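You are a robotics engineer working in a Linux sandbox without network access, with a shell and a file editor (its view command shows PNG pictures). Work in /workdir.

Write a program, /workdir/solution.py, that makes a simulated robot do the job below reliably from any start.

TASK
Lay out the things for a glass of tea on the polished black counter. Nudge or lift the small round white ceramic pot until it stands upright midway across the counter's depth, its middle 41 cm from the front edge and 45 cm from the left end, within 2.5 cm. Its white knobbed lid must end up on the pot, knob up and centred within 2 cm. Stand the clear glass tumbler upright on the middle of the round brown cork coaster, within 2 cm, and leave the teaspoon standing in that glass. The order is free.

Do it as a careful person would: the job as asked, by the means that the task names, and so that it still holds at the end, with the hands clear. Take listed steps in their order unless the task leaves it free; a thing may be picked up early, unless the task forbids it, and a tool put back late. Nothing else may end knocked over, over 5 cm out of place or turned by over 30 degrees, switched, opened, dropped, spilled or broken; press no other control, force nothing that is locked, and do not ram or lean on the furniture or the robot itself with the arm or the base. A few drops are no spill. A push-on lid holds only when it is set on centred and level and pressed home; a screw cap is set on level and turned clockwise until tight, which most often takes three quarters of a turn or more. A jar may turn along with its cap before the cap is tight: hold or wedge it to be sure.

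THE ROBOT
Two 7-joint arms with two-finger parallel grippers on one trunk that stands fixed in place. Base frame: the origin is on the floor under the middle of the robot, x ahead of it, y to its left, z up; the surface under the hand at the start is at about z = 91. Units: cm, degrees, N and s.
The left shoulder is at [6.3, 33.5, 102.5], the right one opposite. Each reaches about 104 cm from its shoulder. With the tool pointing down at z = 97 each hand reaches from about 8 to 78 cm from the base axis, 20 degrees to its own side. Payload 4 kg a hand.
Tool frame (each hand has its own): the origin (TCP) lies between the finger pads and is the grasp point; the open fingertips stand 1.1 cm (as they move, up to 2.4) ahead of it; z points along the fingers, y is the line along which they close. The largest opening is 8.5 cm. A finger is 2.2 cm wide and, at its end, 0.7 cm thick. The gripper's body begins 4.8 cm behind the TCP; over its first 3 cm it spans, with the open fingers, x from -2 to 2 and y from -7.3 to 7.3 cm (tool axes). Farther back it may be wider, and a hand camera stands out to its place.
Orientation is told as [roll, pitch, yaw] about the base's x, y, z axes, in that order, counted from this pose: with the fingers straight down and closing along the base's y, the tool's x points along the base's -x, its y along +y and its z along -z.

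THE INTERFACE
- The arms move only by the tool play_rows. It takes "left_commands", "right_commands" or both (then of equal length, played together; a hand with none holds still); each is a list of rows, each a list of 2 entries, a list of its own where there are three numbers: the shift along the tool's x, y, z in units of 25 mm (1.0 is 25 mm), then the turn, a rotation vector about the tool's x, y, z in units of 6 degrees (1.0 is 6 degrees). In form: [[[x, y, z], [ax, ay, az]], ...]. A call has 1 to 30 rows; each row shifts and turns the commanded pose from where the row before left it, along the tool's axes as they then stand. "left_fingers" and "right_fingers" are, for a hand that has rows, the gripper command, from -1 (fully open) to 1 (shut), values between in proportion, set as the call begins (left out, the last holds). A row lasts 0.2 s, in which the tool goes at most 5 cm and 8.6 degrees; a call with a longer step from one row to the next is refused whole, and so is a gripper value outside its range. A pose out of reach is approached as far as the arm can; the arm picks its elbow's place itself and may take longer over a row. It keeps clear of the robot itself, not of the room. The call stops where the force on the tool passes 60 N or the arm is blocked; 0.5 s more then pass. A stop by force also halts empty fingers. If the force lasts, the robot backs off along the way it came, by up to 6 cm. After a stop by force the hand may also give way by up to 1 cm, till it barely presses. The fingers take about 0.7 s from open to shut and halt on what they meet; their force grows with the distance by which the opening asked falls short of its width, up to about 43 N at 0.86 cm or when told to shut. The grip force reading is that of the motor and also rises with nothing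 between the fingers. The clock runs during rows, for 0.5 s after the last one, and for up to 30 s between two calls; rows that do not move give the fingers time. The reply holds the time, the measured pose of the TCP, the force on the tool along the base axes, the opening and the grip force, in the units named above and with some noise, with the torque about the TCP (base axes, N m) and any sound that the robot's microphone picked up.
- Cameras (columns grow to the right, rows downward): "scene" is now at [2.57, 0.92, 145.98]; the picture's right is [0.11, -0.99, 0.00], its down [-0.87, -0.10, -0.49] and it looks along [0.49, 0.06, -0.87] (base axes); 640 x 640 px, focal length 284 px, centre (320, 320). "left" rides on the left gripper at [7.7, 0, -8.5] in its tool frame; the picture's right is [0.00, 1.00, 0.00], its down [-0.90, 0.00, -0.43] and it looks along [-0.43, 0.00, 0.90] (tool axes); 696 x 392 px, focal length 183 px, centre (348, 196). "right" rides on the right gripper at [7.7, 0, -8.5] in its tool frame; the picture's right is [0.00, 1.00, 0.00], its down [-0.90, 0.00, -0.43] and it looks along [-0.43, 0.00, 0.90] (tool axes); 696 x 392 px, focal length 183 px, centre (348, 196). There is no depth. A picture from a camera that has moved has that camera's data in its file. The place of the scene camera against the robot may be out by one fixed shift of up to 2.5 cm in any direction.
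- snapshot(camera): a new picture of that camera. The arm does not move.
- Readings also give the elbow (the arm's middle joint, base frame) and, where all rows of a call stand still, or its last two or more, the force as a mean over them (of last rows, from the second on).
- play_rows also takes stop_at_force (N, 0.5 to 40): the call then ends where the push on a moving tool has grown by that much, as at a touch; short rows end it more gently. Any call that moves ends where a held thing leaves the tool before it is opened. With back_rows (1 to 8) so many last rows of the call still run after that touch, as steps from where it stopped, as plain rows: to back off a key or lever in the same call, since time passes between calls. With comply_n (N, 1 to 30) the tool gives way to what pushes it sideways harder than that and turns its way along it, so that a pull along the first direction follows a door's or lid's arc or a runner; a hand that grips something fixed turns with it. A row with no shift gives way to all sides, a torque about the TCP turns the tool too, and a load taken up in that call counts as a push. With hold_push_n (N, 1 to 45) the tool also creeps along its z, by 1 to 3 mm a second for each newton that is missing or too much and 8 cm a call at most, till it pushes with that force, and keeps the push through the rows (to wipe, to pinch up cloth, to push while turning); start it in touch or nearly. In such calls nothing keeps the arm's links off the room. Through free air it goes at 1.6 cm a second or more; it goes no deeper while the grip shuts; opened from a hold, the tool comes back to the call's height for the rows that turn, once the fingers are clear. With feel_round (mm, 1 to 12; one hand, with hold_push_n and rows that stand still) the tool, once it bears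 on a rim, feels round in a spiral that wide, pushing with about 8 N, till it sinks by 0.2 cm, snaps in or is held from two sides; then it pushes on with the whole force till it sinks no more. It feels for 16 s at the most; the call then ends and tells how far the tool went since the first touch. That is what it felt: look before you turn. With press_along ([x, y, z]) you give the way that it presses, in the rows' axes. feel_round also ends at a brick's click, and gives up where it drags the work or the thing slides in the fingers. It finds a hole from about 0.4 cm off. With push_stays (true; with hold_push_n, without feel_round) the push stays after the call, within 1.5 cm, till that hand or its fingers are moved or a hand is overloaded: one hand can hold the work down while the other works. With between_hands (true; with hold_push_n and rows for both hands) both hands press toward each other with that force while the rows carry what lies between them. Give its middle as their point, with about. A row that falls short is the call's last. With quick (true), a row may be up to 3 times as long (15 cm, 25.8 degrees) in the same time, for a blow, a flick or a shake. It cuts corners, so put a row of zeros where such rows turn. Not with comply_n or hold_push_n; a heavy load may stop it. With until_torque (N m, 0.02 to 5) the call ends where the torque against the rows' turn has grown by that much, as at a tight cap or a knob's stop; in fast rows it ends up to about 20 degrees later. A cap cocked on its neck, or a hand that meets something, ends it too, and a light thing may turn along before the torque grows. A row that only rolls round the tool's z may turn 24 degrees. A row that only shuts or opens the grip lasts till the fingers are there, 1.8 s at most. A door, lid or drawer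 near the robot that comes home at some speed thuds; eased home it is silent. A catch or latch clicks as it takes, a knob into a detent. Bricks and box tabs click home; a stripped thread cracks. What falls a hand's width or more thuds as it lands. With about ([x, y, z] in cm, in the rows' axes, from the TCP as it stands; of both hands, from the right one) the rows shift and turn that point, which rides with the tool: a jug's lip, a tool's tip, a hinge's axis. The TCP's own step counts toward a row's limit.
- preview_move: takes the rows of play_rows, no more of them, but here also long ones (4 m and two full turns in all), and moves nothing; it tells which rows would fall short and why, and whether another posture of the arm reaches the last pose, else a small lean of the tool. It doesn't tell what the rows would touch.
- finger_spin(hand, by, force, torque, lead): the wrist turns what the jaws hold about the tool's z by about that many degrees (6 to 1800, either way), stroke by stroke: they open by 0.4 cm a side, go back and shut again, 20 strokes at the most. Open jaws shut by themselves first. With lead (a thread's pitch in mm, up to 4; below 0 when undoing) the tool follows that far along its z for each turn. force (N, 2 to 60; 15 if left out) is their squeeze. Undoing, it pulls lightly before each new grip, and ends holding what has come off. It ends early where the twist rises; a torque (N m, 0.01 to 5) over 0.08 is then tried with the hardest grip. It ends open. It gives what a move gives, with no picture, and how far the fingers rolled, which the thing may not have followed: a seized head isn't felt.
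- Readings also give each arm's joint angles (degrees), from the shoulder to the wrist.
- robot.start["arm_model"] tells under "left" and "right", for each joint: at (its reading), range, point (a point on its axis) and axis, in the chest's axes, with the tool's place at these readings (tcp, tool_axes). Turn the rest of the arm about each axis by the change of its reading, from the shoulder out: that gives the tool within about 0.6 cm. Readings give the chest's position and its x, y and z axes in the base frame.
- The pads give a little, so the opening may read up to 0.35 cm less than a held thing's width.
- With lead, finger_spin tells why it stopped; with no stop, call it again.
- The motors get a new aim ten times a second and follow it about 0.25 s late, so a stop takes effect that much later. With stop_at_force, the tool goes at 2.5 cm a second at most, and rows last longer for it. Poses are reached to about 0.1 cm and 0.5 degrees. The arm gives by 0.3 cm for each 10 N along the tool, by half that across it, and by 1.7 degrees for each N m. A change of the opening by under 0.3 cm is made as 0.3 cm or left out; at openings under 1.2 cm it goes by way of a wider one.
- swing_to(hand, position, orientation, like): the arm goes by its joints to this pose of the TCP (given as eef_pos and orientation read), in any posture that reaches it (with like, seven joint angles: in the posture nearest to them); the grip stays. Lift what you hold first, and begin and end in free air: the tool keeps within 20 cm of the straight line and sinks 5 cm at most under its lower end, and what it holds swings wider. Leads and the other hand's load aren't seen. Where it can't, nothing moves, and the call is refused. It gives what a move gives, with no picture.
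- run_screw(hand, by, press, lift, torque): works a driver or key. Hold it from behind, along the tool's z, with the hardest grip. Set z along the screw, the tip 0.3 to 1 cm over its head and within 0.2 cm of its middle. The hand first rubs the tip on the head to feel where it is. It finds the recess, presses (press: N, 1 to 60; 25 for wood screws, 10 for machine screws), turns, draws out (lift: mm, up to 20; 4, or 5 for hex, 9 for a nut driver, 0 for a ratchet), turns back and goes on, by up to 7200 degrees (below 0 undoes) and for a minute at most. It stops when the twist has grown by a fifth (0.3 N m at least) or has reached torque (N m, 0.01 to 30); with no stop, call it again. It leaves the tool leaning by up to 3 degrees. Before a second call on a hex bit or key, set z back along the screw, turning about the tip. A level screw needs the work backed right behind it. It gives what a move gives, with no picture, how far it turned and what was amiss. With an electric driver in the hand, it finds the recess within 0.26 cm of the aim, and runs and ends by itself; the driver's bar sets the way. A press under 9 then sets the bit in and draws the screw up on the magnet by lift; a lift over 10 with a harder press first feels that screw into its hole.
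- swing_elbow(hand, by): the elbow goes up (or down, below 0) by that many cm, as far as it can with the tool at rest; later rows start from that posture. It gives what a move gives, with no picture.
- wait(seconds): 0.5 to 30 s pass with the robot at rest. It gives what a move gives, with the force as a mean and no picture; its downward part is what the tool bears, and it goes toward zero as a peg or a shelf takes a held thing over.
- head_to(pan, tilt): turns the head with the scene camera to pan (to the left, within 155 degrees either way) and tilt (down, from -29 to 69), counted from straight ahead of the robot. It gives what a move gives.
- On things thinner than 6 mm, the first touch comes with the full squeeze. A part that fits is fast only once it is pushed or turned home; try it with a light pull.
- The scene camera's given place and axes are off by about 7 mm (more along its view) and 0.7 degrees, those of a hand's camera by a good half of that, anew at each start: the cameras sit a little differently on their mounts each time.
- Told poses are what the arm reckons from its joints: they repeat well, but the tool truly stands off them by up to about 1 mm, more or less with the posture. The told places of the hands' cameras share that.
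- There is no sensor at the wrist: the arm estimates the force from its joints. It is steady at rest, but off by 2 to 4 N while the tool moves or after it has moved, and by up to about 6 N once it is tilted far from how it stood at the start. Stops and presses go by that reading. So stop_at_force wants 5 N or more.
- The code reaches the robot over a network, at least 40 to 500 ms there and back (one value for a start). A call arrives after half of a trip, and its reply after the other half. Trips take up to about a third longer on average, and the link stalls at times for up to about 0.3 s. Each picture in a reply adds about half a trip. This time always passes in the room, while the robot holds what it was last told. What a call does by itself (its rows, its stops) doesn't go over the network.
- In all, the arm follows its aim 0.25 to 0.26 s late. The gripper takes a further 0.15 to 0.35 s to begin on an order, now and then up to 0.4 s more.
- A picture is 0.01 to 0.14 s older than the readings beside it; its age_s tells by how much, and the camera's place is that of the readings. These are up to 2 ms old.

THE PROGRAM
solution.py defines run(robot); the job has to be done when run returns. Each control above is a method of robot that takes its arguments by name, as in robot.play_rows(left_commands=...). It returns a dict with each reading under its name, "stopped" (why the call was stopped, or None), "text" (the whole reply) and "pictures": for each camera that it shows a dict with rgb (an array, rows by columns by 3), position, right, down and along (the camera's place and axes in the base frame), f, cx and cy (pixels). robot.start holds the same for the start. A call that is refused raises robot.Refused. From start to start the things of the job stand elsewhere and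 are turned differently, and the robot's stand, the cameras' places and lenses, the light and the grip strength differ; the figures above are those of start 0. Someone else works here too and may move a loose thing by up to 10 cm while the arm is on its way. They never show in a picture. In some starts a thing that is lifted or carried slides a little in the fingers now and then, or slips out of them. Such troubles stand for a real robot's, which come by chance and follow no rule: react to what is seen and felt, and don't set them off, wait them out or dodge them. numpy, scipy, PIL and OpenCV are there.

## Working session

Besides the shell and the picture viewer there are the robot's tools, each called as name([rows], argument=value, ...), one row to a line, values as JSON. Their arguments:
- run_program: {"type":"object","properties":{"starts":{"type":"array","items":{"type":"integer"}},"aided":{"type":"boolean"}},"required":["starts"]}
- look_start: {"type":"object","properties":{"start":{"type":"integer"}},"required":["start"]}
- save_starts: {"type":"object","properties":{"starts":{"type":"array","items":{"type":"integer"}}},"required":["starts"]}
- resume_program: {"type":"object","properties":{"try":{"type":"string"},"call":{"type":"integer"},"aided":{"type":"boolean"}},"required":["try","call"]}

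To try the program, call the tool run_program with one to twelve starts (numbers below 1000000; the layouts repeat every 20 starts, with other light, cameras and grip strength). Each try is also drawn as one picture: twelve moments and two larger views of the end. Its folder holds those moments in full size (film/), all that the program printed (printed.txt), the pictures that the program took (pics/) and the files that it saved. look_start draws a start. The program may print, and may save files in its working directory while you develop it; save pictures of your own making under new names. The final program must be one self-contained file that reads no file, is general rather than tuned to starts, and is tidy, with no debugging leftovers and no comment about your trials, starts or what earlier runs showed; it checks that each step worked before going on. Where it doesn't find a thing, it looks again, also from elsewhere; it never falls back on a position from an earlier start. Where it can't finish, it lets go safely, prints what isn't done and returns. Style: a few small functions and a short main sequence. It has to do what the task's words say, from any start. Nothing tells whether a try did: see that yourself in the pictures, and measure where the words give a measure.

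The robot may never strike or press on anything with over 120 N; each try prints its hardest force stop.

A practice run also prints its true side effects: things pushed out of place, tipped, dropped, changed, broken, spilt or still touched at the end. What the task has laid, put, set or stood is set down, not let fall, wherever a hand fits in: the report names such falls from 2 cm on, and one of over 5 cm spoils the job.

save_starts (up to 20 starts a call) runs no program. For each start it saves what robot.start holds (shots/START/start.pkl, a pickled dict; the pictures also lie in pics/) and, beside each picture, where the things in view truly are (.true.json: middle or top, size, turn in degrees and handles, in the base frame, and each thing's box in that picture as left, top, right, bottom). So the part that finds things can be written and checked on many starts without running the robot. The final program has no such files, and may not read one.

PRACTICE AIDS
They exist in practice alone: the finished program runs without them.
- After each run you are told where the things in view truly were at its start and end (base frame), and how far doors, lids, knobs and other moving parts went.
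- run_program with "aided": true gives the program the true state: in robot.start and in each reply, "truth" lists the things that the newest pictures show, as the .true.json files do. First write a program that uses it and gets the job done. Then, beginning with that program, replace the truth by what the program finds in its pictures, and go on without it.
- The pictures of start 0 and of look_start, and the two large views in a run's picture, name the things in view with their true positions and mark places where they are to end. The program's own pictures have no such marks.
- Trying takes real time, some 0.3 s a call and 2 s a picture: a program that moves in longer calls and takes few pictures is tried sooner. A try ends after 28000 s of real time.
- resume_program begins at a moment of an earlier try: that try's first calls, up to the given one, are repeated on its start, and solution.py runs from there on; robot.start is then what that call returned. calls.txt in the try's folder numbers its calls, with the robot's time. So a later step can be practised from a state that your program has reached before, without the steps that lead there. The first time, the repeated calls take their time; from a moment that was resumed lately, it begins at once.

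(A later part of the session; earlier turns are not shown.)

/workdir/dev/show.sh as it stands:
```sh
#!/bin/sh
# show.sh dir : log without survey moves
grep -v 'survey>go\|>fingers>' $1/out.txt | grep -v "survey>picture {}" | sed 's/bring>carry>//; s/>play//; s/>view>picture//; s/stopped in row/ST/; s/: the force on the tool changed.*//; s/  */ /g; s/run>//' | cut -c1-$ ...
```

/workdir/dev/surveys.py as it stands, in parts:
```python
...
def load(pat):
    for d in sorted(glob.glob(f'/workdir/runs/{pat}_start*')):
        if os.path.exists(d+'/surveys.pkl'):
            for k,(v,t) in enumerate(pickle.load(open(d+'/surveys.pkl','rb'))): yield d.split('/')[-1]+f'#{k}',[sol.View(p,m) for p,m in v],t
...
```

```bash
cd /workdir && dev/show.sh runs/029_start134 165 | sed -n '/^real run/,$p' | tail -n 120; ls runs/029_start134 runs/029_start134/film
```

```text
 [892] l place>go>order n=4 p=[72.86, 14.22, 104.34] q3=30.9 q67=[82.2, -43.8] ely=16.7 F=[0.2, -1.9, -1.3] o=1.95 
 [893] l place>go>order n=1 p=[72.81, 14.14, 103.37] q3=31.0 q67=[80.6, -43.5] ely=16.4 F=[-0.1, -2.4, -0.3] o=1.95 
 [895] l place>feel>order n=11 p=[72.83, 14.18, 102.11] q3=30.8 q67=[77.0, -43.7] ely=16.29 F=[-0.7, -0.8, -0.8] o=1.95 ST 9 (left hand)
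 short 0.77
 [913] l place>seat>order n=3 p=[72.87, 13.96, 101.97] q3=30.7 q67=[78.7, -46.6] ely=16.01 F=[-0.3, -0.9, 6.4] o=1.91 
 [917] l let_go>back_off>go>order n=5 p=[70.85, 12.64, 107.91] q3=30.6 q67=[89.3, -47.5] ely=16.4 F=[0.1, -2.0, -2.3] o=4.02 
 pic 150 l run {' bowl': ([77.7, 15.9, 94.2], 0), 'l lid': ([71.3, 13.9, 95.0], 67)}
 confirm lid [74.54 15.69 96.8 30. 0. ] [1.2 1.2 0. 0. 0. ] 0.23
Looking again: the lid is not seen where it should be
 way [[71.0, 13.0, 108.0, 32.0, 20.0], [65.0, 16.0, 113.0, 4.0, 17.0], [42.0, 26.0, 118.0, -99.0, 0.0], [42.0, 26.0, 118.0, -99.0, 0.0]] [ 2.3 32.2 3.6 16.6 7.9 13. 
 [923] l survey>travel>go>order n=20 p=[42.21, 26.22, 117.97] q3=2.1 q67=[98.4, 88.8] ely=32.28 F=[0.3, -1.2, -0.8] o=4.02 
 way [[32.0, -62.0, 118.0, -30.0, 0.0], [40.0, -42.0, 118.0, 54.0, 2.0], [42.0, -34.0, 118.0, 99.0, 0.0], [42.0, -34.0, 118.0, 99.0, 0.0]] [12.6 30.5 3.4 20.6 6.3 17
 [931] r survey>travel>go>order n=21 p=[42.24, -34.15, 117.96] q3=17.1 q67=[98.6, 103.1] ely=-32.4 F=[1.2, -2.6, -0.7] o=8.5 
 find coaster [ 77.38 -33. 91. 0. 0. ] 1.77
 find pot [77.68 15.97 91. 0. 0. ] 1.8 3.37
 find lid [68.37 30.05 91. 0. 0. ] 0.66
Looking again: the lid was not found
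 way [[41.0, 27.0, 118.0, 11.0, -0.0], [40.0, 27.0, 118.0, -28.0, 0.0], [40.0, 26.0, 118.0, -82.0, 0.0], [40.0, 26.0, 118.0, -82.0, 0.0]] [14.7 30.9 3.6 20.8 10. 17.
 [964] l survey>travel>go>order n=16 p=[40.04, 26.43, 118.04] q3=20.3 q67=[98.1, 73.1] ely=31.88 F=[-0.5, 1.3, -2.8] o=8.5 
 way [[41.0, -34.0, 118.0, -11.0, -0.0], [40.0, -34.0, 118.0, 27.0, -0.0], [40.0, -34.0, 118.0, 82.0, 0.0], [40.0, -34.0, 118.0, 82.0, 0.0]] [15.2 30.5 3.6 20.8 8.3 
 [970] r survey>travel>go>order n=16 p=[40.09, -34.51, 118.02] q3=23.1 q67=[98.6, 86.6] ely=-32.59 F=[1.8, -2.0, -1.3] o=8.5 
 untwist left [13.899999999999999, 7.3, 0, 86.1, 0, 57.7, -2.4] [22.8, 7.1, 4.9, 85.4, 2.5, 57.6, -6.9] [11.0, 31.51, 144.21] None
 untwist right [4.0, 4.5, 0, 88.6, 0, 57.8, 9.4] [6.4, 4.7, -0.1, 88.1, -3.3, 57.3, 6.5] [9.5, -33.1, 144.4] None
 find coaster [ 77.39 -33.07 91. 0. 0. ] 1.8
 find pot [77.72 16.02 91. 0. 0. ] 1.77 3.43
 find lid [ 65.68 -44. 91. 0. 0. ] 0.62
Looking again: the lid was not found
 way [[37.0, 28.0, 118.0, -4.0, 0.0], [39.0, 28.0, 118.0, -25.0, -0.0], [44.0, 28.0, 118.0, -86.0, 0.0], [44.0, 28.0, 118.0, -86.0, 0.0]] [13. 29. 3.5 20.7 9.2 18. 1
 [1009] l survey>travel>go>order n=14 p=[43.79, 27.57, 118.01] q3=2.3 q67=[99.3, 77.9] ely=32.3 F=[-1.2, 0.3, -0.9] o=8.5 
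 way [[37.0, -36.0, 118.0, 4.0, 0.0], [41.0, -36.0, 118.0, 52.0, 0.0], [44.0, -36.0, 118.0, 86.0, 0.0], [44.0, -36.0, 118.0, 86.0, 0.0]] [13.2 28.8 3.5 20.7 7.7 17.9
 [1015] r survey>travel>go>order n=14 p=[43.91, -35.53, 117.92] q3=3.1 q67=[99.2, 90.0] ely=-33.71 F=[0.0, -1.8, -0.5] o=8.5 
 find coaster [ 77.31 -33.04 91. 0. 0. ] 2.04
 find pot [77.74 16. 91. 0. 0. ] 1.6 2.95
 find lid [68.26 30.07 91. 0. 0. ] 0.66
Looking again: the lid was not found
 way [[40.0, 24.0, 118.0, -9.0, -0.0], [41.0, 25.0, 118.0, -68.0, -0.0], [41.0, 26.0, 118.0, -92.0, 0.0], [41.0, 26.0, 118.0, -92.0, 0.0]] [14.3 31.5 3.6 20.9 8.8 17
 [1050] l survey>travel>go>order n=14 p=[41.14, 25.68, 117.95] q3=9.6 q67=[98.5, 81.6] ely=31.89 F=[1.1, -1.3, -1.8] o=8.5 
 way [[40.0, -32.0, 118.0, 10.0, -0.0], [41.0, -33.0, 118.0, 42.0, -0.0], [41.0, -34.0, 118.0, 92.0, 0.0], [41.0, -34.0, 118.0, 92.0, 0.0]] [14.9 30.7 3.6 20.8 7.2 1
 [1056] r survey>travel>go>order n=14 p=[41.22, -33.63, 118.02] q3=0.4 q67=[98.3, 92.9] ely=-33.58 F=[0.9, -1.1, -1.3] o=8.5 
 find coaster [ 77.36 -32.98 91. 0. 0. ] 1.57
 find pot [77.7 16.04 91. 0. 0. ] 1.79 3.39
 find lid [ 65.58 -44.02 91. 0. 0. ] 0.65
Looking again: the lid was not found
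 way [[39.0, 24.0, 118.0, -7.0, -1.0], [40.0, 24.0, 118.0, -30.0, 0.0], [43.0, 25.0, 118.0, -84.0, 0.0], [43.0, 25.0, 118.0, -84.0, 0.0]] [13.1 31. 3.5 20.8 9.8 17.8
 [1090] l survey>travel>go>order n=14 p=[42.86, 24.94, 118.06] q3=19.2 q67=[98.9, 75.8] ely=30.51 F=[0.5, -1.1, -2.0] o=8.5 
 way [[39.0, -32.0, 118.0, 7.0, -0.0], [42.0, -32.0, 118.0, 52.0, 2.0], [43.0, -33.0, 118.0, 84.0, 0.0], [43.0, -33.0, 118.0, 84.0, 0.0]] [13.8 30. 3.6 20.5 8.3 17.5
 [1095] r survey>travel>go>order n=14 p=[42.95, -32.93, 118.03] q3=12.7 q67=[99.1, 86.6] ely=-32.5 F=[-0.4, -0.8, -2.1] o=8.5 
 find coaster [ 77.29 -32.99 91. 0. 0. ] 1.69
 find pot [77.69 15.95 91. 0. 0. ] 1.89 3.42
 find lid [68.29 30.07 91. 0. 0. ] 0.65
Looking again: the lid was not found
 way [[38.0, 26.0, 118.0, -6.0, 0.0], [41.0, 25.0, 118.0, -67.0, 1.0], [42.0, 24.0, 118.0, -99.0, 0.0], [42.0, 24.0, 118.0, -99.0, 0.0]] [13.4 29.5 3.5 20.7 8.2 17.7
 [1128] l survey>travel>go>order n=16 p=[42.46, 24.42, 117.97] q3=27.7 q67=[99.3, 90.5] ely=29.59 F=[1.7, 0.8, -1.2] o=8.5 
 way [[38.0, -34.0, 118.0, 6.0, 0.0], [40.0, -33.0, 118.0, 42.0, 0.0], [42.0, -32.0, 118.0, 99.0, 0.0], [42.0, -32.0, 118.0, 99.0, 0.0]] [14.1 29.1 3.6 20.8 6.6 17.9
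 [1134] r survey>travel>go>order n=15 p=[42.41, -32.38, 117.88] q3=15.6 q67=[98.6, 100.4] ely=-32.32 F=[-0.9, -2.9, -1.3] o=8.5 
 untwist left [7.400000000000002, 8.9, 0, 72.9, 0, 99.3, 90.4] [10.5, 9.0, -3.2, 72.1, 0.5, 99.1, 85.2] [12.6, 32.29, 143.99] None
 find coaster [ 77.37 -33.02 91. 0. 0. ] 1.73
 find pot [77.68 15.99 91. 0. 0. ] 1.79 3.48
 find lid [68.29 29.98 91. 0. 0. ] 0.63
Looking again: the lid was not found
 way [[39.0, 24.0, 118.0, 7.0, -0.0], [41.0, 24.0, 118.0, -76.0, -0.0], [41.0, 24.0, 118.0, -100.0, 0.0], [41.0, 24.0, 118.0, -100.0, 0.0]] [14.1 30.6 3.6 20.9 8.1 1
 [1169] l survey>travel>go>order n=18 p=[41.21, 24.25, 117.93] q3=-1.9 q67=[98.5, 85.5] ely=32.39 F=[-0.1, -1.1, -0.3] o=8.5 
 way [[39.0, -32.0, 118.0, -8.0, -0.0], [40.0, -32.0, 118.0, 37.0, 0.0], [41.0, -32.0, 118.0, 100.0, 0.0], [41.0, -32.0, 118.0, 100.0, 0.0]] [14.8 29.8 3.6 20.8 6.5 
 [1176] r survey>travel>go>order n=17 p=[41.24, -32.22, 118.03] q3=15.6 q67=[98.6, 100.6] ely=-32.5 F=[0.5, -1.5, -1.4] o=8.5 
 untwist right [4.800000000000004, 4.9, 0, 88.5, 0, 57.1, 6.5] [10.4, 5.1, 3.0, 87.9, -2.2, 56.8, 3.5] [9.8, -32.9, 144.39] None
 find coaster [ 77.33 -33.08 91. 0. 0. ] 1.96
 find pot [77.79 15.99 91. 0. 0. ] 1.66 3.09
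 find lid [83.22 -6.6 91. 0. 0. ] 0.69
Looking again: the lid was not found
 way [[40.0, 28.0, 118.0, -7.0, 0.0], [40.0, 26.0, 118.0, -70.0, 2.0], [41.0, 27.0, 118.0, -90.0, 0.0], [41.0, 27.0, 118.0, -90.0, 0.0]] [14.8 30.6 3.6 20.6 8.9 17.6
 [1212] l survey>travel>go>order n=14 p=[40.72, 26.83, 118.01] q3=9.0 q67=[98.5, 80.7] ely=32.28 F=[1.2, -0.3, -2.1] o=8.5 
 way [[40.0, -36.0, 118.0, 7.0, 0.0], [40.0, -35.0, 118.0, 26.0, -0.0], [41.0, -35.0, 118.0, 90.0, 0.0], [41.0, -35.0, 118.0, 90.0, 0.0]] [15.1 30.5 3.6 20.8 7.2 18.
 [1219] r survey>travel>go>order n=14 p=[40.78, -34.91, 117.9] q3=4.6 q67=[98.3, 93.5] ely=-33.51 F=[0.7, -2.7, 0.5] o=8.5 
 untwist left [40.99999999999999, 11.2, 0, 72.2, 0, 86.9, -43.8] [50.5, 10.9, 4.3, 71.6, 10.3, 87.4, -47.8] [11.51, 27.19, 143.8] None
 find coaster [ 77.37 -33.02 91. 0. 0. ] 1.6
 find pot [77.7 15.98 91. 0. 0. ] 1.82 3.42
 find lid [ 65.56 -44.02 91. 0. 0. ] 0.65
Looking again: the lid was not found
 way [[41.0, 26.0, 118.0, -5.0, 0.0], [43.0, 27.0, 118.0, -57.0, 1.0], [43.0, 27.0, 118.0, -100.0, 0.0], [43.0, 27.0, 118.0, -100.0, 0.0]] [13.3 31.3 3.5 20.7 7.4 17
 [1254] l survey>travel>go>order n=15 p=[43.31, 27.24, 117.96] q3=8.2 q67=[99.4, 92.8] ely=31.7 F=[0.4, -0.5, 0.7] o=8.5 
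 way [[41.0, -35.0, 118.0, 5.0, -0.0], [42.0, -34.0, 118.0, 36.0, 0.0], [43.0, -35.0, 118.0, 100.0, 0.0], [43.0, -35.0, 118.0, 100.0, 0.0]] [13.6 30.9 3.5 20.8 5.9 1
 [1262] r survey>travel>go>order n=16 p=[43.2, -35.15, 118.02] q3=6.8 q67=[98.8, 105.1] ely=-33.3 F=[1.7, -0.8, 0.8] o=8.5 
 find coaster [ 77.34 -33.09 91. 0. 0. ] 1.93
 find pot [77.75 16.05 91. 0. 0. ] 1.57 2.67
 find lid [ 65.52 -44.14 91. 0. 0. ] 0.63
Looking again: the lid was not found
 way [[40.0, 25.0, 118.0, 6.0, -0.0], [40.0, 24.0, 118.0, -26.0, -0.0], [42.0, 24.0, 118.0, -79.0, 0.0], [42.0, 24.0, 118.0, -79.0, 0.0]] [13.7 31. 3.6 20.9 10.6 18.
 [1300] l survey>travel>go>order n=15 p=[41.97, 24.35, 117.96] q3=18.4 q67=[98.7, 68.3] ely=30.6 F=[1.6, -2.0, -1.0] o=8.5 
 way [[40.0, -33.0, 118.0, -6.0, -0.0], [41.0, -32.0, 118.0, 43.0, 0.0], [42.0, -32.0, 118.0, 79.0, 0.0], [42.0, -32.0, 118.0, 79.0, 0.0]] [14.4 30.3 3.6 20.8 9.1 17
 [1306] r survey>travel>go>order n=14 p=[41.89, -32.34, 118.04] q3=10.9 q67=[98.5, 80.0] ely=-32.7 F=[0.7, -1.2, -0.6] o=8.5 
 find coaster [ 77.37 -33.08 91. 0. 0. ] 2.03
 find pot [77.72 16. 91. 0. 0. ] 1.41 2.5
 find lid [50.43 31.11 91. 0. 0. ] 0.6
Looking again: the lid was not found
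 way [[40.0, 27.0, 118.0, 6.0, 0.0], [43.0, 28.0, 118.0, -65.0, 0.0], [44.0, 28.0, 118.0, -90.0, 0.0], [44.0, 28.0, 118.0, -90.0, 0.0]] [12.9 30.8 3.5 20.7 8.6 17.9 
 [1345] l survey>travel>go>order n=16 p=[43.95, 27.71, 118.07] q3=24.6 q67=[100.0, 86.5] ely=30.0 F=[0.4, -0.2, -0.7] o=8.5 
 way [[40.0, -35.0, 118.0, -6.0, -0.0], [41.0, -36.0, 118.0, 35.0, -1.0], [44.0, -36.0, 118.0, 90.0, 0.0], [44.0, -36.0, 118.0, 90.0, 0.0]] [13.1 30.4 3.3 20.8 7.1 1
 [1351] r survey>travel>go>order n=16 p=[43.9, -35.69, 117.96] q3=16.1 q67=[99.2, 96.4] ely=-32.5 F=[-1.0, -1.6, -2.0] o=8.5 
 untwist left [10.700000000000003, 5.2, 0, 88.6, 0, 57.0, 8.2] [16.4, 5.3, 2.4, 87.9, -2.3, 56.6, 4.3] [9.9, 32.41, 144.4] None
 find coaster [ 77.42 -33.07 91. 0. 0. ] 1.77
 find pot [77.72 16. 91. 0. 0. ] 1.81 3.41
 find lid [67.12 -6.66 91. 0. 0. ] 0.61
Looking again: the lid was not found
 way [[39.0, 27.0, 118.0, 10.0, -0.0], [40.0, 27.0, 118.0, -53.0, -0.0], [41.0, 26.0, 118.0, -82.0, 0.0], [41.0, 26.0, 118.0, -82.0, 0.0]] [14.5 30.2 3.6 20.8 10. 17
 [1390] l survey>travel>go>order n=15 p=[41.24, 26.16, 117.96] q3=-0.1 q67=[98.5, 70.8] ely=32.58 F=[1.1, -0.9, 0.2] o=8.5 
 way [[39.0, -35.0, 118.0, -10.0, -0.0], [40.0, -35.0, 118.0, 38.0, -0.0], [41.0, -34.0, 118.0, 82.0, 0.0], [41.0, -34.0, 118.0, 82.0, 0.0]] [14.8 30. 3.5 20.8 8.4 1
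 [1396] r survey>travel>go>order n=15 p=[41.11, -34.14, 117.92] q3=14.9 q67=[98.2, 85.8] ely=-32.8 F=[-0.3, -0.4, -0.1] o=8.5 
 find coaster [ 77.38 -32.98 91. 0. 0. ] 1.67
 find pot [77.73 16.02 91. 0. 0. ] 1.65 3.22
 find lid [ 65.52 -43.95 91. 0. 0. ] 0.72
Looking again: the lid was not found
 way [[40.0, 28.0, 118.0, -10.0, -0.0], [41.0, 27.0, 118.0, -34.0, -4.0], [43.0, 25.0, 118.0, -92.0, 0.0], [43.0, 25.0, 118.0, -92.0, 0.0]] [12.9 30.8 2.6 20.8 8.9 1
 [1432] l survey>travel>go>order n=14 p=[43.31, 24.72, 118.0] q3=-2.1 q67=[99.0, 79.6] ely=32.19 F=[0.3, -0.8, -1.1] o=8.5 
 way [[40.0, -36.0, 118.0, 10.0, -0.0], [41.0, -35.0, 118.0, 39.0, -0.0], [43.0, -33.0, 118.0, 92.0, 0.0], [43.0, -33.0, 118.0, 92.0, 0.0]] [13.5 30.7 3.5 20.9 7.4 1
 [1438] r survey>travel>go>order n=14 p=[43.38, -32.65, 117.99] q3=15.2 q67=[98.5, 94.7] ely=-32.22 F=[2.0, -1.2, -1.7] o=8.5 
 find coaster [ 77.46 -33.04 91. 0. 0. ] 1.65
 find pot [77.72 16.01 91. 0. 0. ] 1.92 3.53
 find lid [ 65.91 -44.57 91. 0. 0. ] 0.62
Looking again: the lid was not found
Not seen in its place: pot, lid, spoon
runs/029_start134:
calls.txt
film
film.png
log.pkl
out.txt
pics
printed.txt
solution.py

runs/029_start134/film:
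00_0s.png
01_50s.png
02_100s.png
03_152s.png
04_226s.png
05_355s.png
06_489s.png
07_755s.png
08_885s.png
09_1036s.png
10_1277s.png
11_1461s.png
```

```bash
cd /workdir && dev/show.sh runs/029_start134 150 | sed -n '/^real run/,$p' | grep -v "^ *way\|untwist\|survey>" | head -n 210 | tail -n 130
```

```text
 find spoon [ 52.12 37.42 91. 108. 0. ] 1.59 0.6
 plan pot spot 1.0 left (0, 0, 20) [ 55.2 -6.1 91. 315. 0. ] [ 74.3 14.7 91. 330. 0. ]
 [598] r park>travel>go>order n=10 p=[32.07, -62.07, 117.98] q3=42.7 q67=[100.3, 27.6] ely=-36.4 F=[0.6, -0.4, 1.1] o=8.5 
 [604] l pick>travel>go>order n=13 p=[55.1, -5.83, 102.56] q3=11.9 q67=[58.3, 14.5] ely=18.38 F=[1.6, 0.5, 1.6] o=8.5 
 pic 100 l pick {}
 confirm pot [55.77 -6.55 91. 0. 0. ] [ 0.57 -0.49 0. 0. 0. ] 0.92
Looking again: the pot is not seen where it should be
 find coaster [ 77.37 -33.09 91. 0. 0. ] 1.8
 find pot [55.16 -6.05 91. 0. 0. ] 1.11 -1.01
 find lid [42.74 21.39 91. 0. 0. ] 2.42 1.38
 find glass [ 78.02 -33.11 91.6 0. 0. ] 0.86 1.39
 find spoon [ 52.11 37.36 91. 108. 0. ] 1.65 0.47
 plan pot spot 1.4 left (0, 0, 20) [ 55.2 -6.1 91. 330. 0. ] [74.3 14.6 91. 0. 0. ]
 [657] r park>travel>go>order n=11 p=[32.1, -62.0, 118.1] q3=52.7 q67=[101.0, 30.1] ely=-35.59 F=[0.1, -0.2, 0.1] o=8.5 
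 [663] l pick>travel>go>order n=13 p=[54.9, -6.13, 102.68] q3=10.5 q67=[57.7, -7.2] ely=17.72 F=[0.2, -0.2, -0.2] o=8.5 
 pic 111 l pick {}
 confirm pot [55.9 -6.62 91. 0. 0. ] [ 0.74 -0.56 0. 0. 0. ] 0.95
Looking again: the pot is not seen where it should be
 find coaster [ 77.4 -33.01 91. 0. 0. ] 1.79
 find pot [55.1 -6.02 91. 0. 0. ] 1.03 -1.0
 find lid [42.73 21.38 91. 0. 0. ] 2.42 1.28
 find glass [ 77.99 -32.99 91.6 0. 0. ] 0.83 1.33
 find spoon [ 52.11 37.35 91. 108. 0. ] 1.65 0.5
 plan pot spot 1.7 left (0, 0, 20) [ 55.1 -6. 91. 315. 0. ] [ 74.3 14.6 91. 315. 0. ]
 [716] r park>travel>go>order n=11 p=[31.88, -61.98, 117.99] q3=56.0 q67=[100.6, 30.8] ely=-35.2 F=[1.1, -2.3, -3.5] o=8.5 
 [722] l pick>travel>go>order n=13 p=[55.05, -5.93, 102.72] q3=-0.3 q67=[57.5, 9.0] ely=20.62 F=[0.0, -1.4, 0.3] o=8.5 
 pic 122 l pick {}
 confirm pot [55.75 -6.6 91. 0. 0. ] [ 0.65 -0.58 0. 0. 0. ] 0.94
Looking again: the pot is not seen where it should be
 find coaster [ 77.34 -33.05 91. 0. 0. ] 1.88
 find pot [55.15 -6.02 91. 0. 0. ] 1.01 -0.96
 find lid [42.73 21.4 91. 0. 0. ] 2.43 1.27
 find glass [ 78.03 -33.03 91.6 0. 0. ] 0.8 1.27
 find spoon [ 52.11 37.4 91. 108. 0. ] 1.52 0.7
 plan pot spot 1.3 left (0, 0, 20) [ 55.1 -6. 91. 330. 0. ] [ 74.3 14.7 91. 345. 0. ]
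 [778] r park>travel>go>order n=10 p=[31.96, -62.05, 118.11] q3=52.2 q67=[100.5, 29.6] ely=-35.61 F=[0.9, -0.8, -1.1] o=8.5 
 [784] l pick>travel>go>order n=15 p=[55.13, -5.88, 102.77] q3=14.2 q67=[57.5, -5.0] ely=17.29 F=[1.9, -1.3, -0.1] o=8.5 
 pic 133 l pick {}
 confirm pot [55.93 -6.6 91. 0. 0. ] [ 0.78 -0.58 0. 0. 0. ] 0.98
Looking again: the pot is not seen where it should be
 find coaster [ 77.33 -33.03 91. 0. 0. ] 1.69
 find pot [55.13 -6.05 91. 0. 0. ] 1.05 -1.12
 find lid [42.72 21.38 91. 0. 0. ] 2.39 1.3
 find glass [ 77.96 -32.99 91.6 0. 0. ] 0.84 1.34
 find spoon [ 52.1 37.38 91. 108. 0. ] 1.58 0.58
 plan pot spot 1.4 left (0, 0, 20) [ 55.1 -6.1 91. 285. 0. ] [74.2 14.6 91. 0. 0. ]
 [837] r park>travel>go>order n=10 p=[32.02, -61.92, 118.13] q3=49.5 q67=[100.3, 28.6] ely=-35.68 F=[0.6, -2.0, -0.5] o=8.5 
 [843] l pick>travel>go>order n=15 p=[55.17, -5.95, 102.78] q3=3.7 q67=[66.0, 49.6] ely=20.39 F=[0.8, -0.7, 0.9] o=8.5 
 pic 144 l pick {}
 confirm pot [55.56 -6.7 91. 0. 0. ] [ 0.42 -0.65 0. 0. 0. ] 1.0
 [845] l pick>go>order n=1 p=[55.47, -6.53, 102.17] q3=3.8 q67=[66.1, 48.7] ely=19.9 F=[-0.5, 0.0, 0.5] o=8.5 
 pic 145 l pick {}
 confirm pot [55.59 -6.74 91. 0. 0. ] [ 0.03 -0.03 0. 0. 0. ] 0.97
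 [846] l pick>go>order n=1 p=[55.5, -6.52, 101.14] q3=3.5 q67=[64.0, 49.7] ely=19.92 F=[1.7, -0.4, -1.9] o=8.5 
 [849] l pick>feel>order n=12 p=[55.58, -6.63, 97.67] q3=2.8 q67=[59.4, 50.5] ely=19.5 F=[0.2, 0.6, 1.5] o=8.5 
 [850] l pick>go>order n=1 p=[55.52, -6.65, 97.75] q3=2.8 q67=[59.0, 51.0] ely=19.5 F=[1.1, 0.3, -0.5] o=8.5 
 [854] l place>go>order n=4 p=[55.56, -6.55, 100.68] q3=2.7 q67=[63.7, 49.8] ely=19.99 F=[0.8, -0.1, -3.6] o=8.27 
 [859] l place>travel>go>order n=17 p=[74.07, 14.6, 100.59] q3=29.1 q67=[66.3, -7.2] ely=18.81 F=[0.9, -2.2, -1.8] o=8.27 
 [860] l place>go>order n=1 p=[74.09, 14.59, 100.72] q3=29.0 q67=[66.5, -7.2] ely=18.91 F=[0.9, -1.1, -0.9] o=8.27 
 [861] l place>go>order n=2 p=[74.03, 14.59, 99.64] q3=28.8 q67=[64.7, -7.0] ely=18.7 F=[0.8, -2.8, -0.9] o=8.27 
 [864] l place>feel>order n=10 p=[74.12, 14.61, 97.79] q3=28.5 q67=[62.2, -7.0] ely=18.4 F=[1.1, -1.3, -0.4] o=8.27 ST 10 (left hand)
 short 0.12
 [867] l let_go>back_off>go>order n=5 p=[71.67, 14.64, 104.32] q3=28.9 q67=[69.0, -8.0] ely=19.39 F=[0.6, -1.2, 0.2] o=8.5 
 pic 146 l run {' bowl': ([73.8, 14.7, 95.1], 60)}
 confirm pot [73.89 14.72 91. 0. 0. ] [-0.36 0.11 0. 0. 0. ] 1.19
 plan lid pot 14.5 left (0, 0, 20) [ 42.7 21.4 91. 345. 0. ] [73.9 14.7 96.8 30. 0. ]
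 [874] l pick>travel>go>order n=15 p=[42.13, 21.65, 100.49] q3=23.3 q67=[41.5, -4.4] ely=33.9 F=[1.0, -0.5, -0.9] o=3.98 
 pic 147 l pick {}
 confirm lid [42.72 21.41 91. 0. 0. ] [-0. 0.02 0. 0. 0. ] 1.51
 [876] l pick>go>order n=1 p=[42.15, 21.65, 100.13] q3=23.4 q67=[40.7, -4.1] ely=33.69 F=[1.4, -2.9, -0.1] o=3.98 
 pic 148 l pick {}
 confirm lid [42.73 21.41 91. 0. 0. ] [0.01 0.01 0. 0. 0. ] 1.46
 [877] l pick>go>order n=1 p=[42.18, 21.5, 99.03] q3=23.3 q67=[38.4, -3.6] ely=33.19 F=[2.1, -1.6, 0.4] o=3.98 
 [880] l pick>feel>order n=12 p=[42.13, 21.51, 95.5] q3=23.0 q67=[31.2, -2.8] ely=31.49 F=[2.5, -1.1, 0.2] o=3.98 
 [881] l pick>go>order n=1 p=[42.14, 21.49, 95.62] q3=23.0 q67=[31.0, -1.7] ely=31.58 F=[2.9, -1.1, 0.4] o=3.98 
 [885] l place>go>order n=4 p=[42.16, 21.6, 98.62] q3=22.6 q67=[37.5, -4.0] ely=33.01 F=[-0.1, -0.9, -2.2] o=1.95 
 [890] l place>travel>go>order n=18 p=[66.4, 10.29, 104.19] q3=32.9 q67=[75.9, -47.9] ely=14.4 F=[0.8, -1.8, -1.6] o=1.95 
 pic 149 l place {'l lid': ([66.9, 10.5, 101.4], 0)}
 confirm pot [73.34 14.49 91. 0. 0. ] [-0.55 -0.24 0. 0. 0. ] 1.06
 [892] l place>go>order n=4 p=[72.86, 14.22, 104.34] q3=30.9 q67=[82.2, -43.8] ely=16.7 F=[0.2, -1.9, -1.3] o=1.95 
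 [893] l place>go>order n=1 p=[72.81, 14.14, 103.37] q3=31.0 q67=[80.6, -43.5] ely=16.4 F=[-0.1, -2.4, -0.3] o=1.95 
 [895] l place>feel>order n=11 p=[72.83, 14.18, 102.11] q3=30.8 q67=[77.0, -43.7] ely=16.29 F=[-0.7, -0.8, -0.8] o=1.95 ST 9 (left hand)
 short 0.77
 [913] l place>seat>order n=3 p=[72.87, 13.96, 101.97] q3=30.7 q67=[78.7, -46.6] ely=16.01 F=[-0.3, -0.9, 6.4] o=1.91 
 [917] l let_go>back_off>go>order n=5 p=[70.85, 12.64, 107.91] q3=30.6 q67=[89.3, -47.5] ely=16.4 F=[0.1, -2.0, -2.3] o=4.02 
 pic 150 l run {' bowl': ([77.7, 15.9, 94.2], 0), 'l lid': ([71.3, 13.9, 95.0], 67)}
 confirm lid [74.54 15.69 96.8 30. 0. ] [1.2 1.2 0. 0. 0. ] 0.23
Looking again: the lid is not seen where it should be
 find coaster [ 77.38 -33. 91. 0. 0. ] 1.77
 find pot [77.68 15.97 91. 0. 0. ] 1.8 3.37
 find lid [68.37 30.05 91. 0. 0. ] 0.66
Looking again: the lid was not found
 find coaster [ 77.39 -33.07 91. 0. 0. ] 1.8
 find pot [77.72 16.02 91. 0. 0. ] 1.77 3.43
 find lid [ 65.68 -44. 91. 0. 0. ] 0.62
Looking again: the lid was not found
 find coaster [ 77.31 -33.04 91. 0. 0. ] 2.04
 find pot [77.74 16. 91. 0. 0. ] 1.6 2.95
 find lid [68.26 30.07 91. 0. 0. ] 0.66
Looking again: the lid was not found
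 find coaster [ 77.36 -32.98 91. 0. 0. ] 1.57
 find pot [77.7 16.04 91. 0. 0. ] 1.79 3.39
 find lid [ 65.58 -44.02 91. 0. 0. ] 0.65
Looking again: the lid was not found
 find coaster [ 77.29 -32.99 91. 0. 0. ] 1.69
 find pot [77.69 15.95 91. 0. 0. ] 1.89 3.42
 find lid [68.29 30.07 91. 0. 0. ] 0.65
Looking again: the lid was not found
 find coaster [ 77.37 -33.02 91. 0. 0. ] 1.73
 find pot [77.68 15.99 91. 0. 0. ] 1.79 3.48
 find lid [68.29 29.98 91. 0. 0. ] 0.63
Looking again: the lid was not found
 find coaster [ 77.33 -33.08 91. 0. 0. ] 1.96
 find pot [77.79 15.99 91. 0. 0. ] 1.66 3.09
 find lid [83.22 -6.6 91. 0. 0. ] 0.69
Looking again: the lid was not found
 find coaster [ 77.37 -33.02 91. 0. 0. ] 1.6
 find pot [77.7 15.98 91. 0. 0. ] 1.82 3.42
 find lid [ 65.56 -44.02 91. 0. 0. ] 0.65
Looking again: the lid was not found
 find coaster [ 77.34 -33.09 91. 0. 0. ] 1.93
 find pot [77.75 16.05 91. 0. 0. ] 1.57 2.67
 find lid [ 65.52 -44.14 91. 0. 0. ] 0.63
Looking again: the lid was not found
 find coaster [ 77.37 -33.08 91. 0. 0. ] 2.03
 find pot [77.72 16. 91. 0. 0. ] 1.41 2.5
 find lid [50.43 31.11 91. 0. 0. ] 0.6
Looking again: the lid was not found
 find coaster [ 77.42 -33.07 91. 0. 0. ] 1.77
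 find pot [77.72 16. 91. 0. 0. ] 1.81 3.41
```

View /workdir/runs/029_start134/film.png

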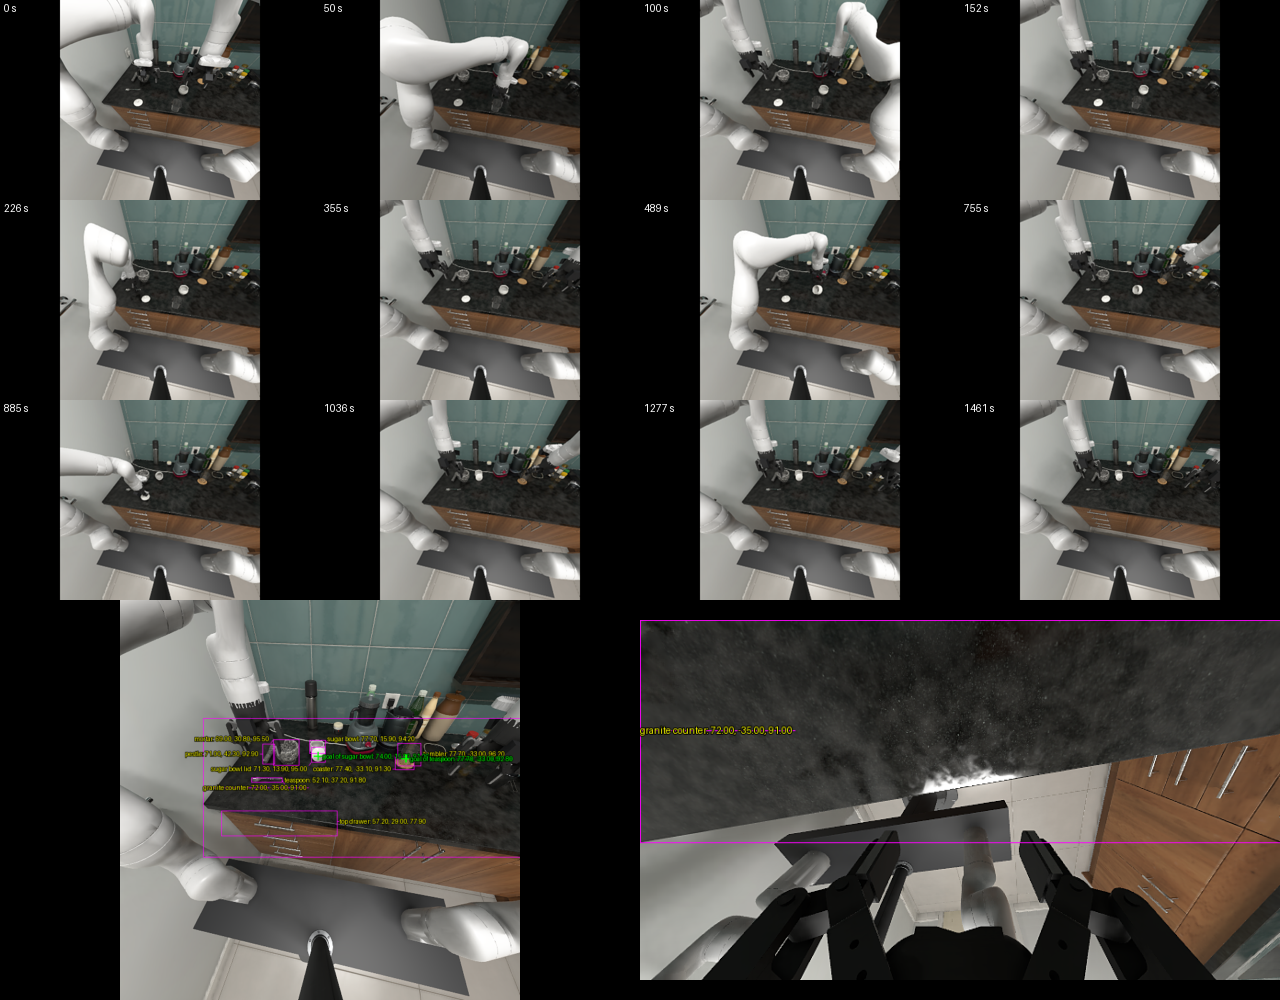

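```bash
cd /workdir && dev/show.sh runs/029_start134 190 | sed -n '/^real run/,$p' | grep -v "^ *way\|untwist\|survey>" | head -n 80 | tail -n 50; cat dev/wrap.py; cat dev/sheet.py
```

```text
 pic 73 r pick {}
 confirm glass [ 45.51 -12.26 91. 0. 0. ] [ 0.04 -0.11 0. 0. 0. ] 2.37
 [434] r pick>go>order n=1 p=[45.86, -12.07, 103.78] q3=-2.8 q67=[33.9, 5.7] ely=-32.91 F=[0.2, -0.8, 0.1] o=8.5 
 pic 74 r pick {}
 confirm glass [ 45.53 -12.23 91. 0. 0. ] [0.02 0.03 0. 0. 0. ] 2.3
 [436] r pick>go>order n=1 p=[45.95, -11.94, 102.87] q3=-2.9 q67=[32.0, 5.5] ely=-32.71 F=[-0.5, -1.2, -1.4] o=8.5 
 [439] r pick>feel>order n=12 p=[45.89, -12.04, 99.33] q3=-3.3 q67=[24.1, 7.4] ely=-31.91 F=[-0.7, -2.0, 0.5] o=8.5 
 [440] r pick>go>order n=1 p=[45.91, -11.99, 99.29] q3=-2.9 q67=[24.6, 5.0] ely=-31.81 F=[-0.8, -1.4, 0.8] o=8.5 
 [443] r place>go>order n=4 p=[45.87, -11.95, 102.32] q3=-3.1 q67=[31.0, 6.1] ely=-32.6 F=[-1.5, 0.3, -4.6] o=7.8 
 [449] r place>travel>go>order n=23 p=[77.89, -33.0, 102.97] q3=6.5 q67=[51.7, 27.5] ely=-34.0 F=[0.2, -1.4, -4.8] o=7.8 
 pic 75 r place {'mbler': ([77.4, -33.1, 99.2], 0)}
 confirm coaster [ 77.77 -33.04 91. 0. 0. ] [0.35 0.01 0. 0. 0. ] 1.66
 [450] r place>go>order n=1 p=[78.24, -32.89, 102.9] q3=6.8 q67=[53.1, 26.9] ely=-33.89 F=[-1.2, -2.4, -5.0] o=7.8 
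 [451] r place>go>order n=1 p=[78.14, -32.9, 102.0] q3=6.0 q67=[50.8, 28.3] ely=-34.1 F=[1.4, -1.5, -4.7] o=7.8 
 [454] r place>feel>order n=11 p=[78.19, -32.93, 99.95] q3=5.9 q67=[48.0, 28.3] ely=-33.99 F=[1.0, -0.8, -2.6] o=7.8 ST 10 (right hand)
 short 0.03
 [458] r let_go>back_off>go>order n=5 p=[74.76, -33.91, 105.98] q3=6.1 q67=[53.9, 27.8] ely=-34.29 F=[1.2, -0.9, -1.6] o=8.5 
 pic 76 r run {'mbler': ([77.7, -33.0, 96.2], 0)}
 confirm glass [ 77.99 -33.02 91.6 15. 0. ] [0.22 0.02 0. 0. 0. ] 2.58
 plan pot spot 1.3 left (0, 0, 20) [ 56.7 -11.6 91. 330. 0. ] [ 74.3 14.6 91. 330. 0. ]
 [464] r park>travel>go>order n=19 p=[32.1, -62.06, 117.98] q3=26.5 q67=[100.0, 23.7] ely=-37.59 F=[0.0, -0.8, -1.0] o=8.5 
 [471] l pick>travel>go>order n=18 p=[56.52, -11.58, 102.76] q3=-4.0 q67=[63.5, -16.8] ely=16.3 F=[1.6, 0.0, -0.2] o=8.5 
 pic 77 l pick {}
 confirm pot [ 56.64 -11.6 91. 0. 0. ] [-0.05 -0.01 0. 0. 0. ] 2.58
 [472] l pick>go>order n=1 p=[56.46, -11.44, 102.12] q3=-4.0 q67=[62.5, -16.8] ely=16.3 F=[0.2, -1.2, -1.9] o=8.5 
 pic 78 l pick {}
 confirm pot [ 56.62 -11.62 91. 0. 0. ] [-0.02 -0.02 0. 0. 0. ] 2.66
 [474] l pick>go>order n=1 p=[56.46, -11.55, 101.25] q3=-4.0 q67=[61.1, -17.0] ely=16.1 F=[-0.4, -0.7, -0.5] o=8.5 
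 [477] l pick>feel>order n=12 p=[56.47, -11.6, 97.54] q3=-3.8 q67=[55.5, -17.8] ely=15.62 F=[0.9, -2.0, 0.7] o=8.5 
 [478] l pick>go>order n=1 p=[56.48, -11.49, 97.67] q3=-4.1 q67=[56.1, -17.4] ely=15.8 F=[0.8, -1.5, 0.2] o=8.5 
 [482] l place>go>order n=4 p=[56.48, -11.46, 100.79] q3=-4.0 q67=[60.6, -17.1] ely=16.08 F=[-2.0, -0.5, -2.7] o=7.76 
 [484] l place>travel>go>order n=18 p=[61.5, -5.27, 100.59] q3=-5.4 q67=[58.9, -8.6] ely=19.49 F=[1.0, -1.2, 0.0] o=6.63 ST 6 (left hand): the held thing left the tool; the commanded pose is
 [487] l give_up_load>back_off>go>order n=3 p=[60.31, -4.6, 104.29] q3=-5.6 q67=[63.2, -8.5] ely=20.41 F=[1.8, -1.1, -0.8] o=0.0 
 [491] l give_up_load>let_go>back_off>go>order n=5 p=[58.24, -3.32, 110.9] q3=-5.9 q67=[72.2, -8.0] ely=21.82 F=[0.7, 0.1, -1.2] o=8.5 
Looking again: ST 6 (left hand): the held thing left the tool; the commanded pose is now the measured one
 find coaster [ 77.36 -33.07 91. 0. 0. ] 1.86
 find pot [55.15 -6.04 91. 0. 0. ] 1.12 -1.22
 find lid [42.72 21.4 91. 0. 0. ] 2.45 1.4
 find glass [ 78. -33.04 91.6 0. 0. ] 0.9 1.74
 find spoon [ 52.1 37.4 91. 108. 0. ] 1.61 0.61
 plan pot spot 1.3 left (0, 0, 20) [ 55.2 -6. 91. 330. 0. ] [ 74.3 14.6 91. 315. 0. ]
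 [542] r park>travel>go>order n=10 p=[31.85, -61.89, 118.09] q3=31.8 q67=[99.9, 24.4] ely=-36.98 F=[-1.5, -1.6, -0.7] o=8.5 
 [547] l pick>travel>go>order n=13 p=[54.99, -5.92, 102.59] q3=-11.1 q67=[58.5, -16.8] ely=21.29 F=[1.4, -1.6, -1.2] o=8.5 
 pic 89 l pick {}
 confirm pot [55.89 -6.62 91. 0. 0. ] [ 0.74 -0.58 0. 0. 0. ] 0.94
Looking again: the pot is not seen where it should be
 find coaster [ 77.35 -33.07 91. 0. 0. ] 1.85
 find pot [55.19 -6.06 91. 0. 0. ] 1.14 -1.31
 find lid [42.73 21.4 91. 0. 0. ] 2.43 1.42
 find glass [ 78.01 -33.02 91.6 0. 0. ] 0.94 1.64


# ---- development wrapper ----
import pickle as _pk, sys as _sys, traceback as _tb
class _Spy:
    def __init__(s, r):
        s._r = r; s.start = r.start; s.Refused = r.Refused; s.log = []; s.truth = {}; s.last = dict(r.start); s._note('start', {}, r.start)
    def _note(s, what, k, rep):
        for t in rep.get('truth') or []: s.truth[t['name']] = t
        s.last.update(rep)
        fr = [f for f in _tb.extract_stack()[:-2] if f.filename == _tb.extract_stack()[-1].filename]
        tag = '>'.join(f.name for f in fr[2:])
        rd = {a: b for a, b in s.last.items() if a not in ('pictures', 'truth', 'arm_model')}
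        for c, p in (rep.get('pictures') or {}).items(): s.log.append(dict(tag=tag, cam=c, pic=p, truth=dict(s.truth), rep=rd))
        h = 'left' if 'left_commands' in k or k.get('camera') == 'left' else 'right'
        if what == 'play_rows':
            print(f"  [{rd['clock']:.0f}] {h[0]} {tag} n={len(k[h+'_commands'])} p={rd[h+'_eef_pos']} q3={rd[h+'_joint angles'][2]} q67={rd[h+'_joint angles'][5:]} ely={rd[h+'_elbow'][1]} F={rd[h+'_ft_force']} o={rd[h+'_opening']}", (rep['stopped'] or '')[:110])
        elif what == 'swing_elbow': print('  swing', k['hand'], rep[k['hand'] + '_elbow'])
        elif what == 'swing_to': print('  untwist', k['hand'], k['like'], rep[k['hand'] + '_joint angles'], rep[k['hand'] + '_elbow'], rep['stopped'])
        elif what == 'snapshot':
            print(f"  pic {len(s.log)-1} {h[0]} {tag}", {n[-5:]: (t['centre'], t['tilt']) for n, t in s.truth.items() if n in ('sugar bowl', 'sugar bowl lid', 'tumbler', 'teaspoon', 'coaster') and (t['centre'], t['tilt']) != s.__dict__.setdefault('seen', {}).get(n)})
            s.seen = {n: (t.get('centre'), t.get('tilt')) for n, t in s.truth.items()}
    def __getattr__(s, what):
        def call(**k):
            rep = getattr(s._r, what)(**k); s._note(what, k, rep); return rep
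        return call
_run = run
def run(robot):
    out = _sys.stdout; _sys.stdout = open('out.txt', 'w'); spy = _Spy(robot)
    try: _run(spy)
    finally:
        _sys.stdout.close(); _sys.stdout = out; _pk.dump(spy.log, open('log.pkl', 'wb'))
        print(''.join(l[:150].rstrip() + '\n' for l in open('out.txt') if not l.startswith('  ')), end='')
"""sheet.py run:i run:i ...  (run like 010_start40)"""
import pickle,sys,numpy as np,cv2
ims=[];C={}
for a in sys.argv[1:]:
    r,i=a.split(':'); i=int(i)
    L=C.setdefault(r,None) or pickle.load(open(f'/workdir/runs/{r}/log.pkl','rb')); C[r]=L
    im=L[i]['pic']['rgb'][:,:,::-1].copy()
    if im.shape[0]!=392: im=cv2.resize(im,(696,392))
    cv2.putText(im,f"{a} {L[i]['tag']}",(5,385),0,.6,(0,0,255),2); ims.append(im)
if len(ims)%2: ims.append(ims[0]*0)
cv2.imwrite('/workdir/pics/sheet.png',np.vstack([np.hstack(ims[i:i+2]) for i in range(0,len(ims),2)]))
```

```bash
cd /workdir && python3 dev/sheet.py 029_start134:78 029_start134:89 029_start134:79 029_start134:80 029_start134:144 029_start134:146 029_start134:149 029_start134:150; python3 - <<'E'
import pickle
L=pickle.load(open('runs/029_start134/log.pkl','rb'))
print(L[89]['truth']['sugar bowl']); print(L[146]['truth']['sugar bowl']); print(L[78]['truth']['sugar bowl']); print(L[150]['truth']['sugar bowl lid'])
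E
grep -n "" runs/029_start134/calls.txt | sed -n '1,5p'; wc -l runs/029_start134/calls.txt
```

```text
{'name': 'sugar bowl', 'centre': [55.6, -6.5, 95.1], 'size': [8.9, 8.9, 6.5], 'yaw': 31.0, 'tilt': 59, 'foot_top_z': [88.9, 101.3]}
{'name': 'sugar bowl', 'centre': [73.8, 14.7, 95.1], 'size': [8.9, 8.9, 6.5], 'yaw': 103.0, 'tilt': 60, 'foot_top_z': [88.9, 101.2]}
{'name': 'sugar bowl', 'centre': [56.7, -11.6, 94.2], 'size': [8.9, 8.9, 6.5], 'yaw': 26.0, 'tilt': 0, 'foot_top_z': [91.0, 97.5]}
{'name': 'sugar bowl lid', 'centre': [71.3, 13.9, 95.0], 'size': [7.8, 7.8, 3.6], 'yaw': 156.0, 'tilt': 67, 'foot_top_z': [89.5, 100.5], 'handles': [[70.1, 13.4, 95.6]]}
1:1 2.0 s swing_to
2:2 4.9 s play_rows
3:3 5.2 s snapshot
4:4 8.4 s play_rows
5:5 8.7 s snapshot
724 runs/029_start134/calls.txt
```

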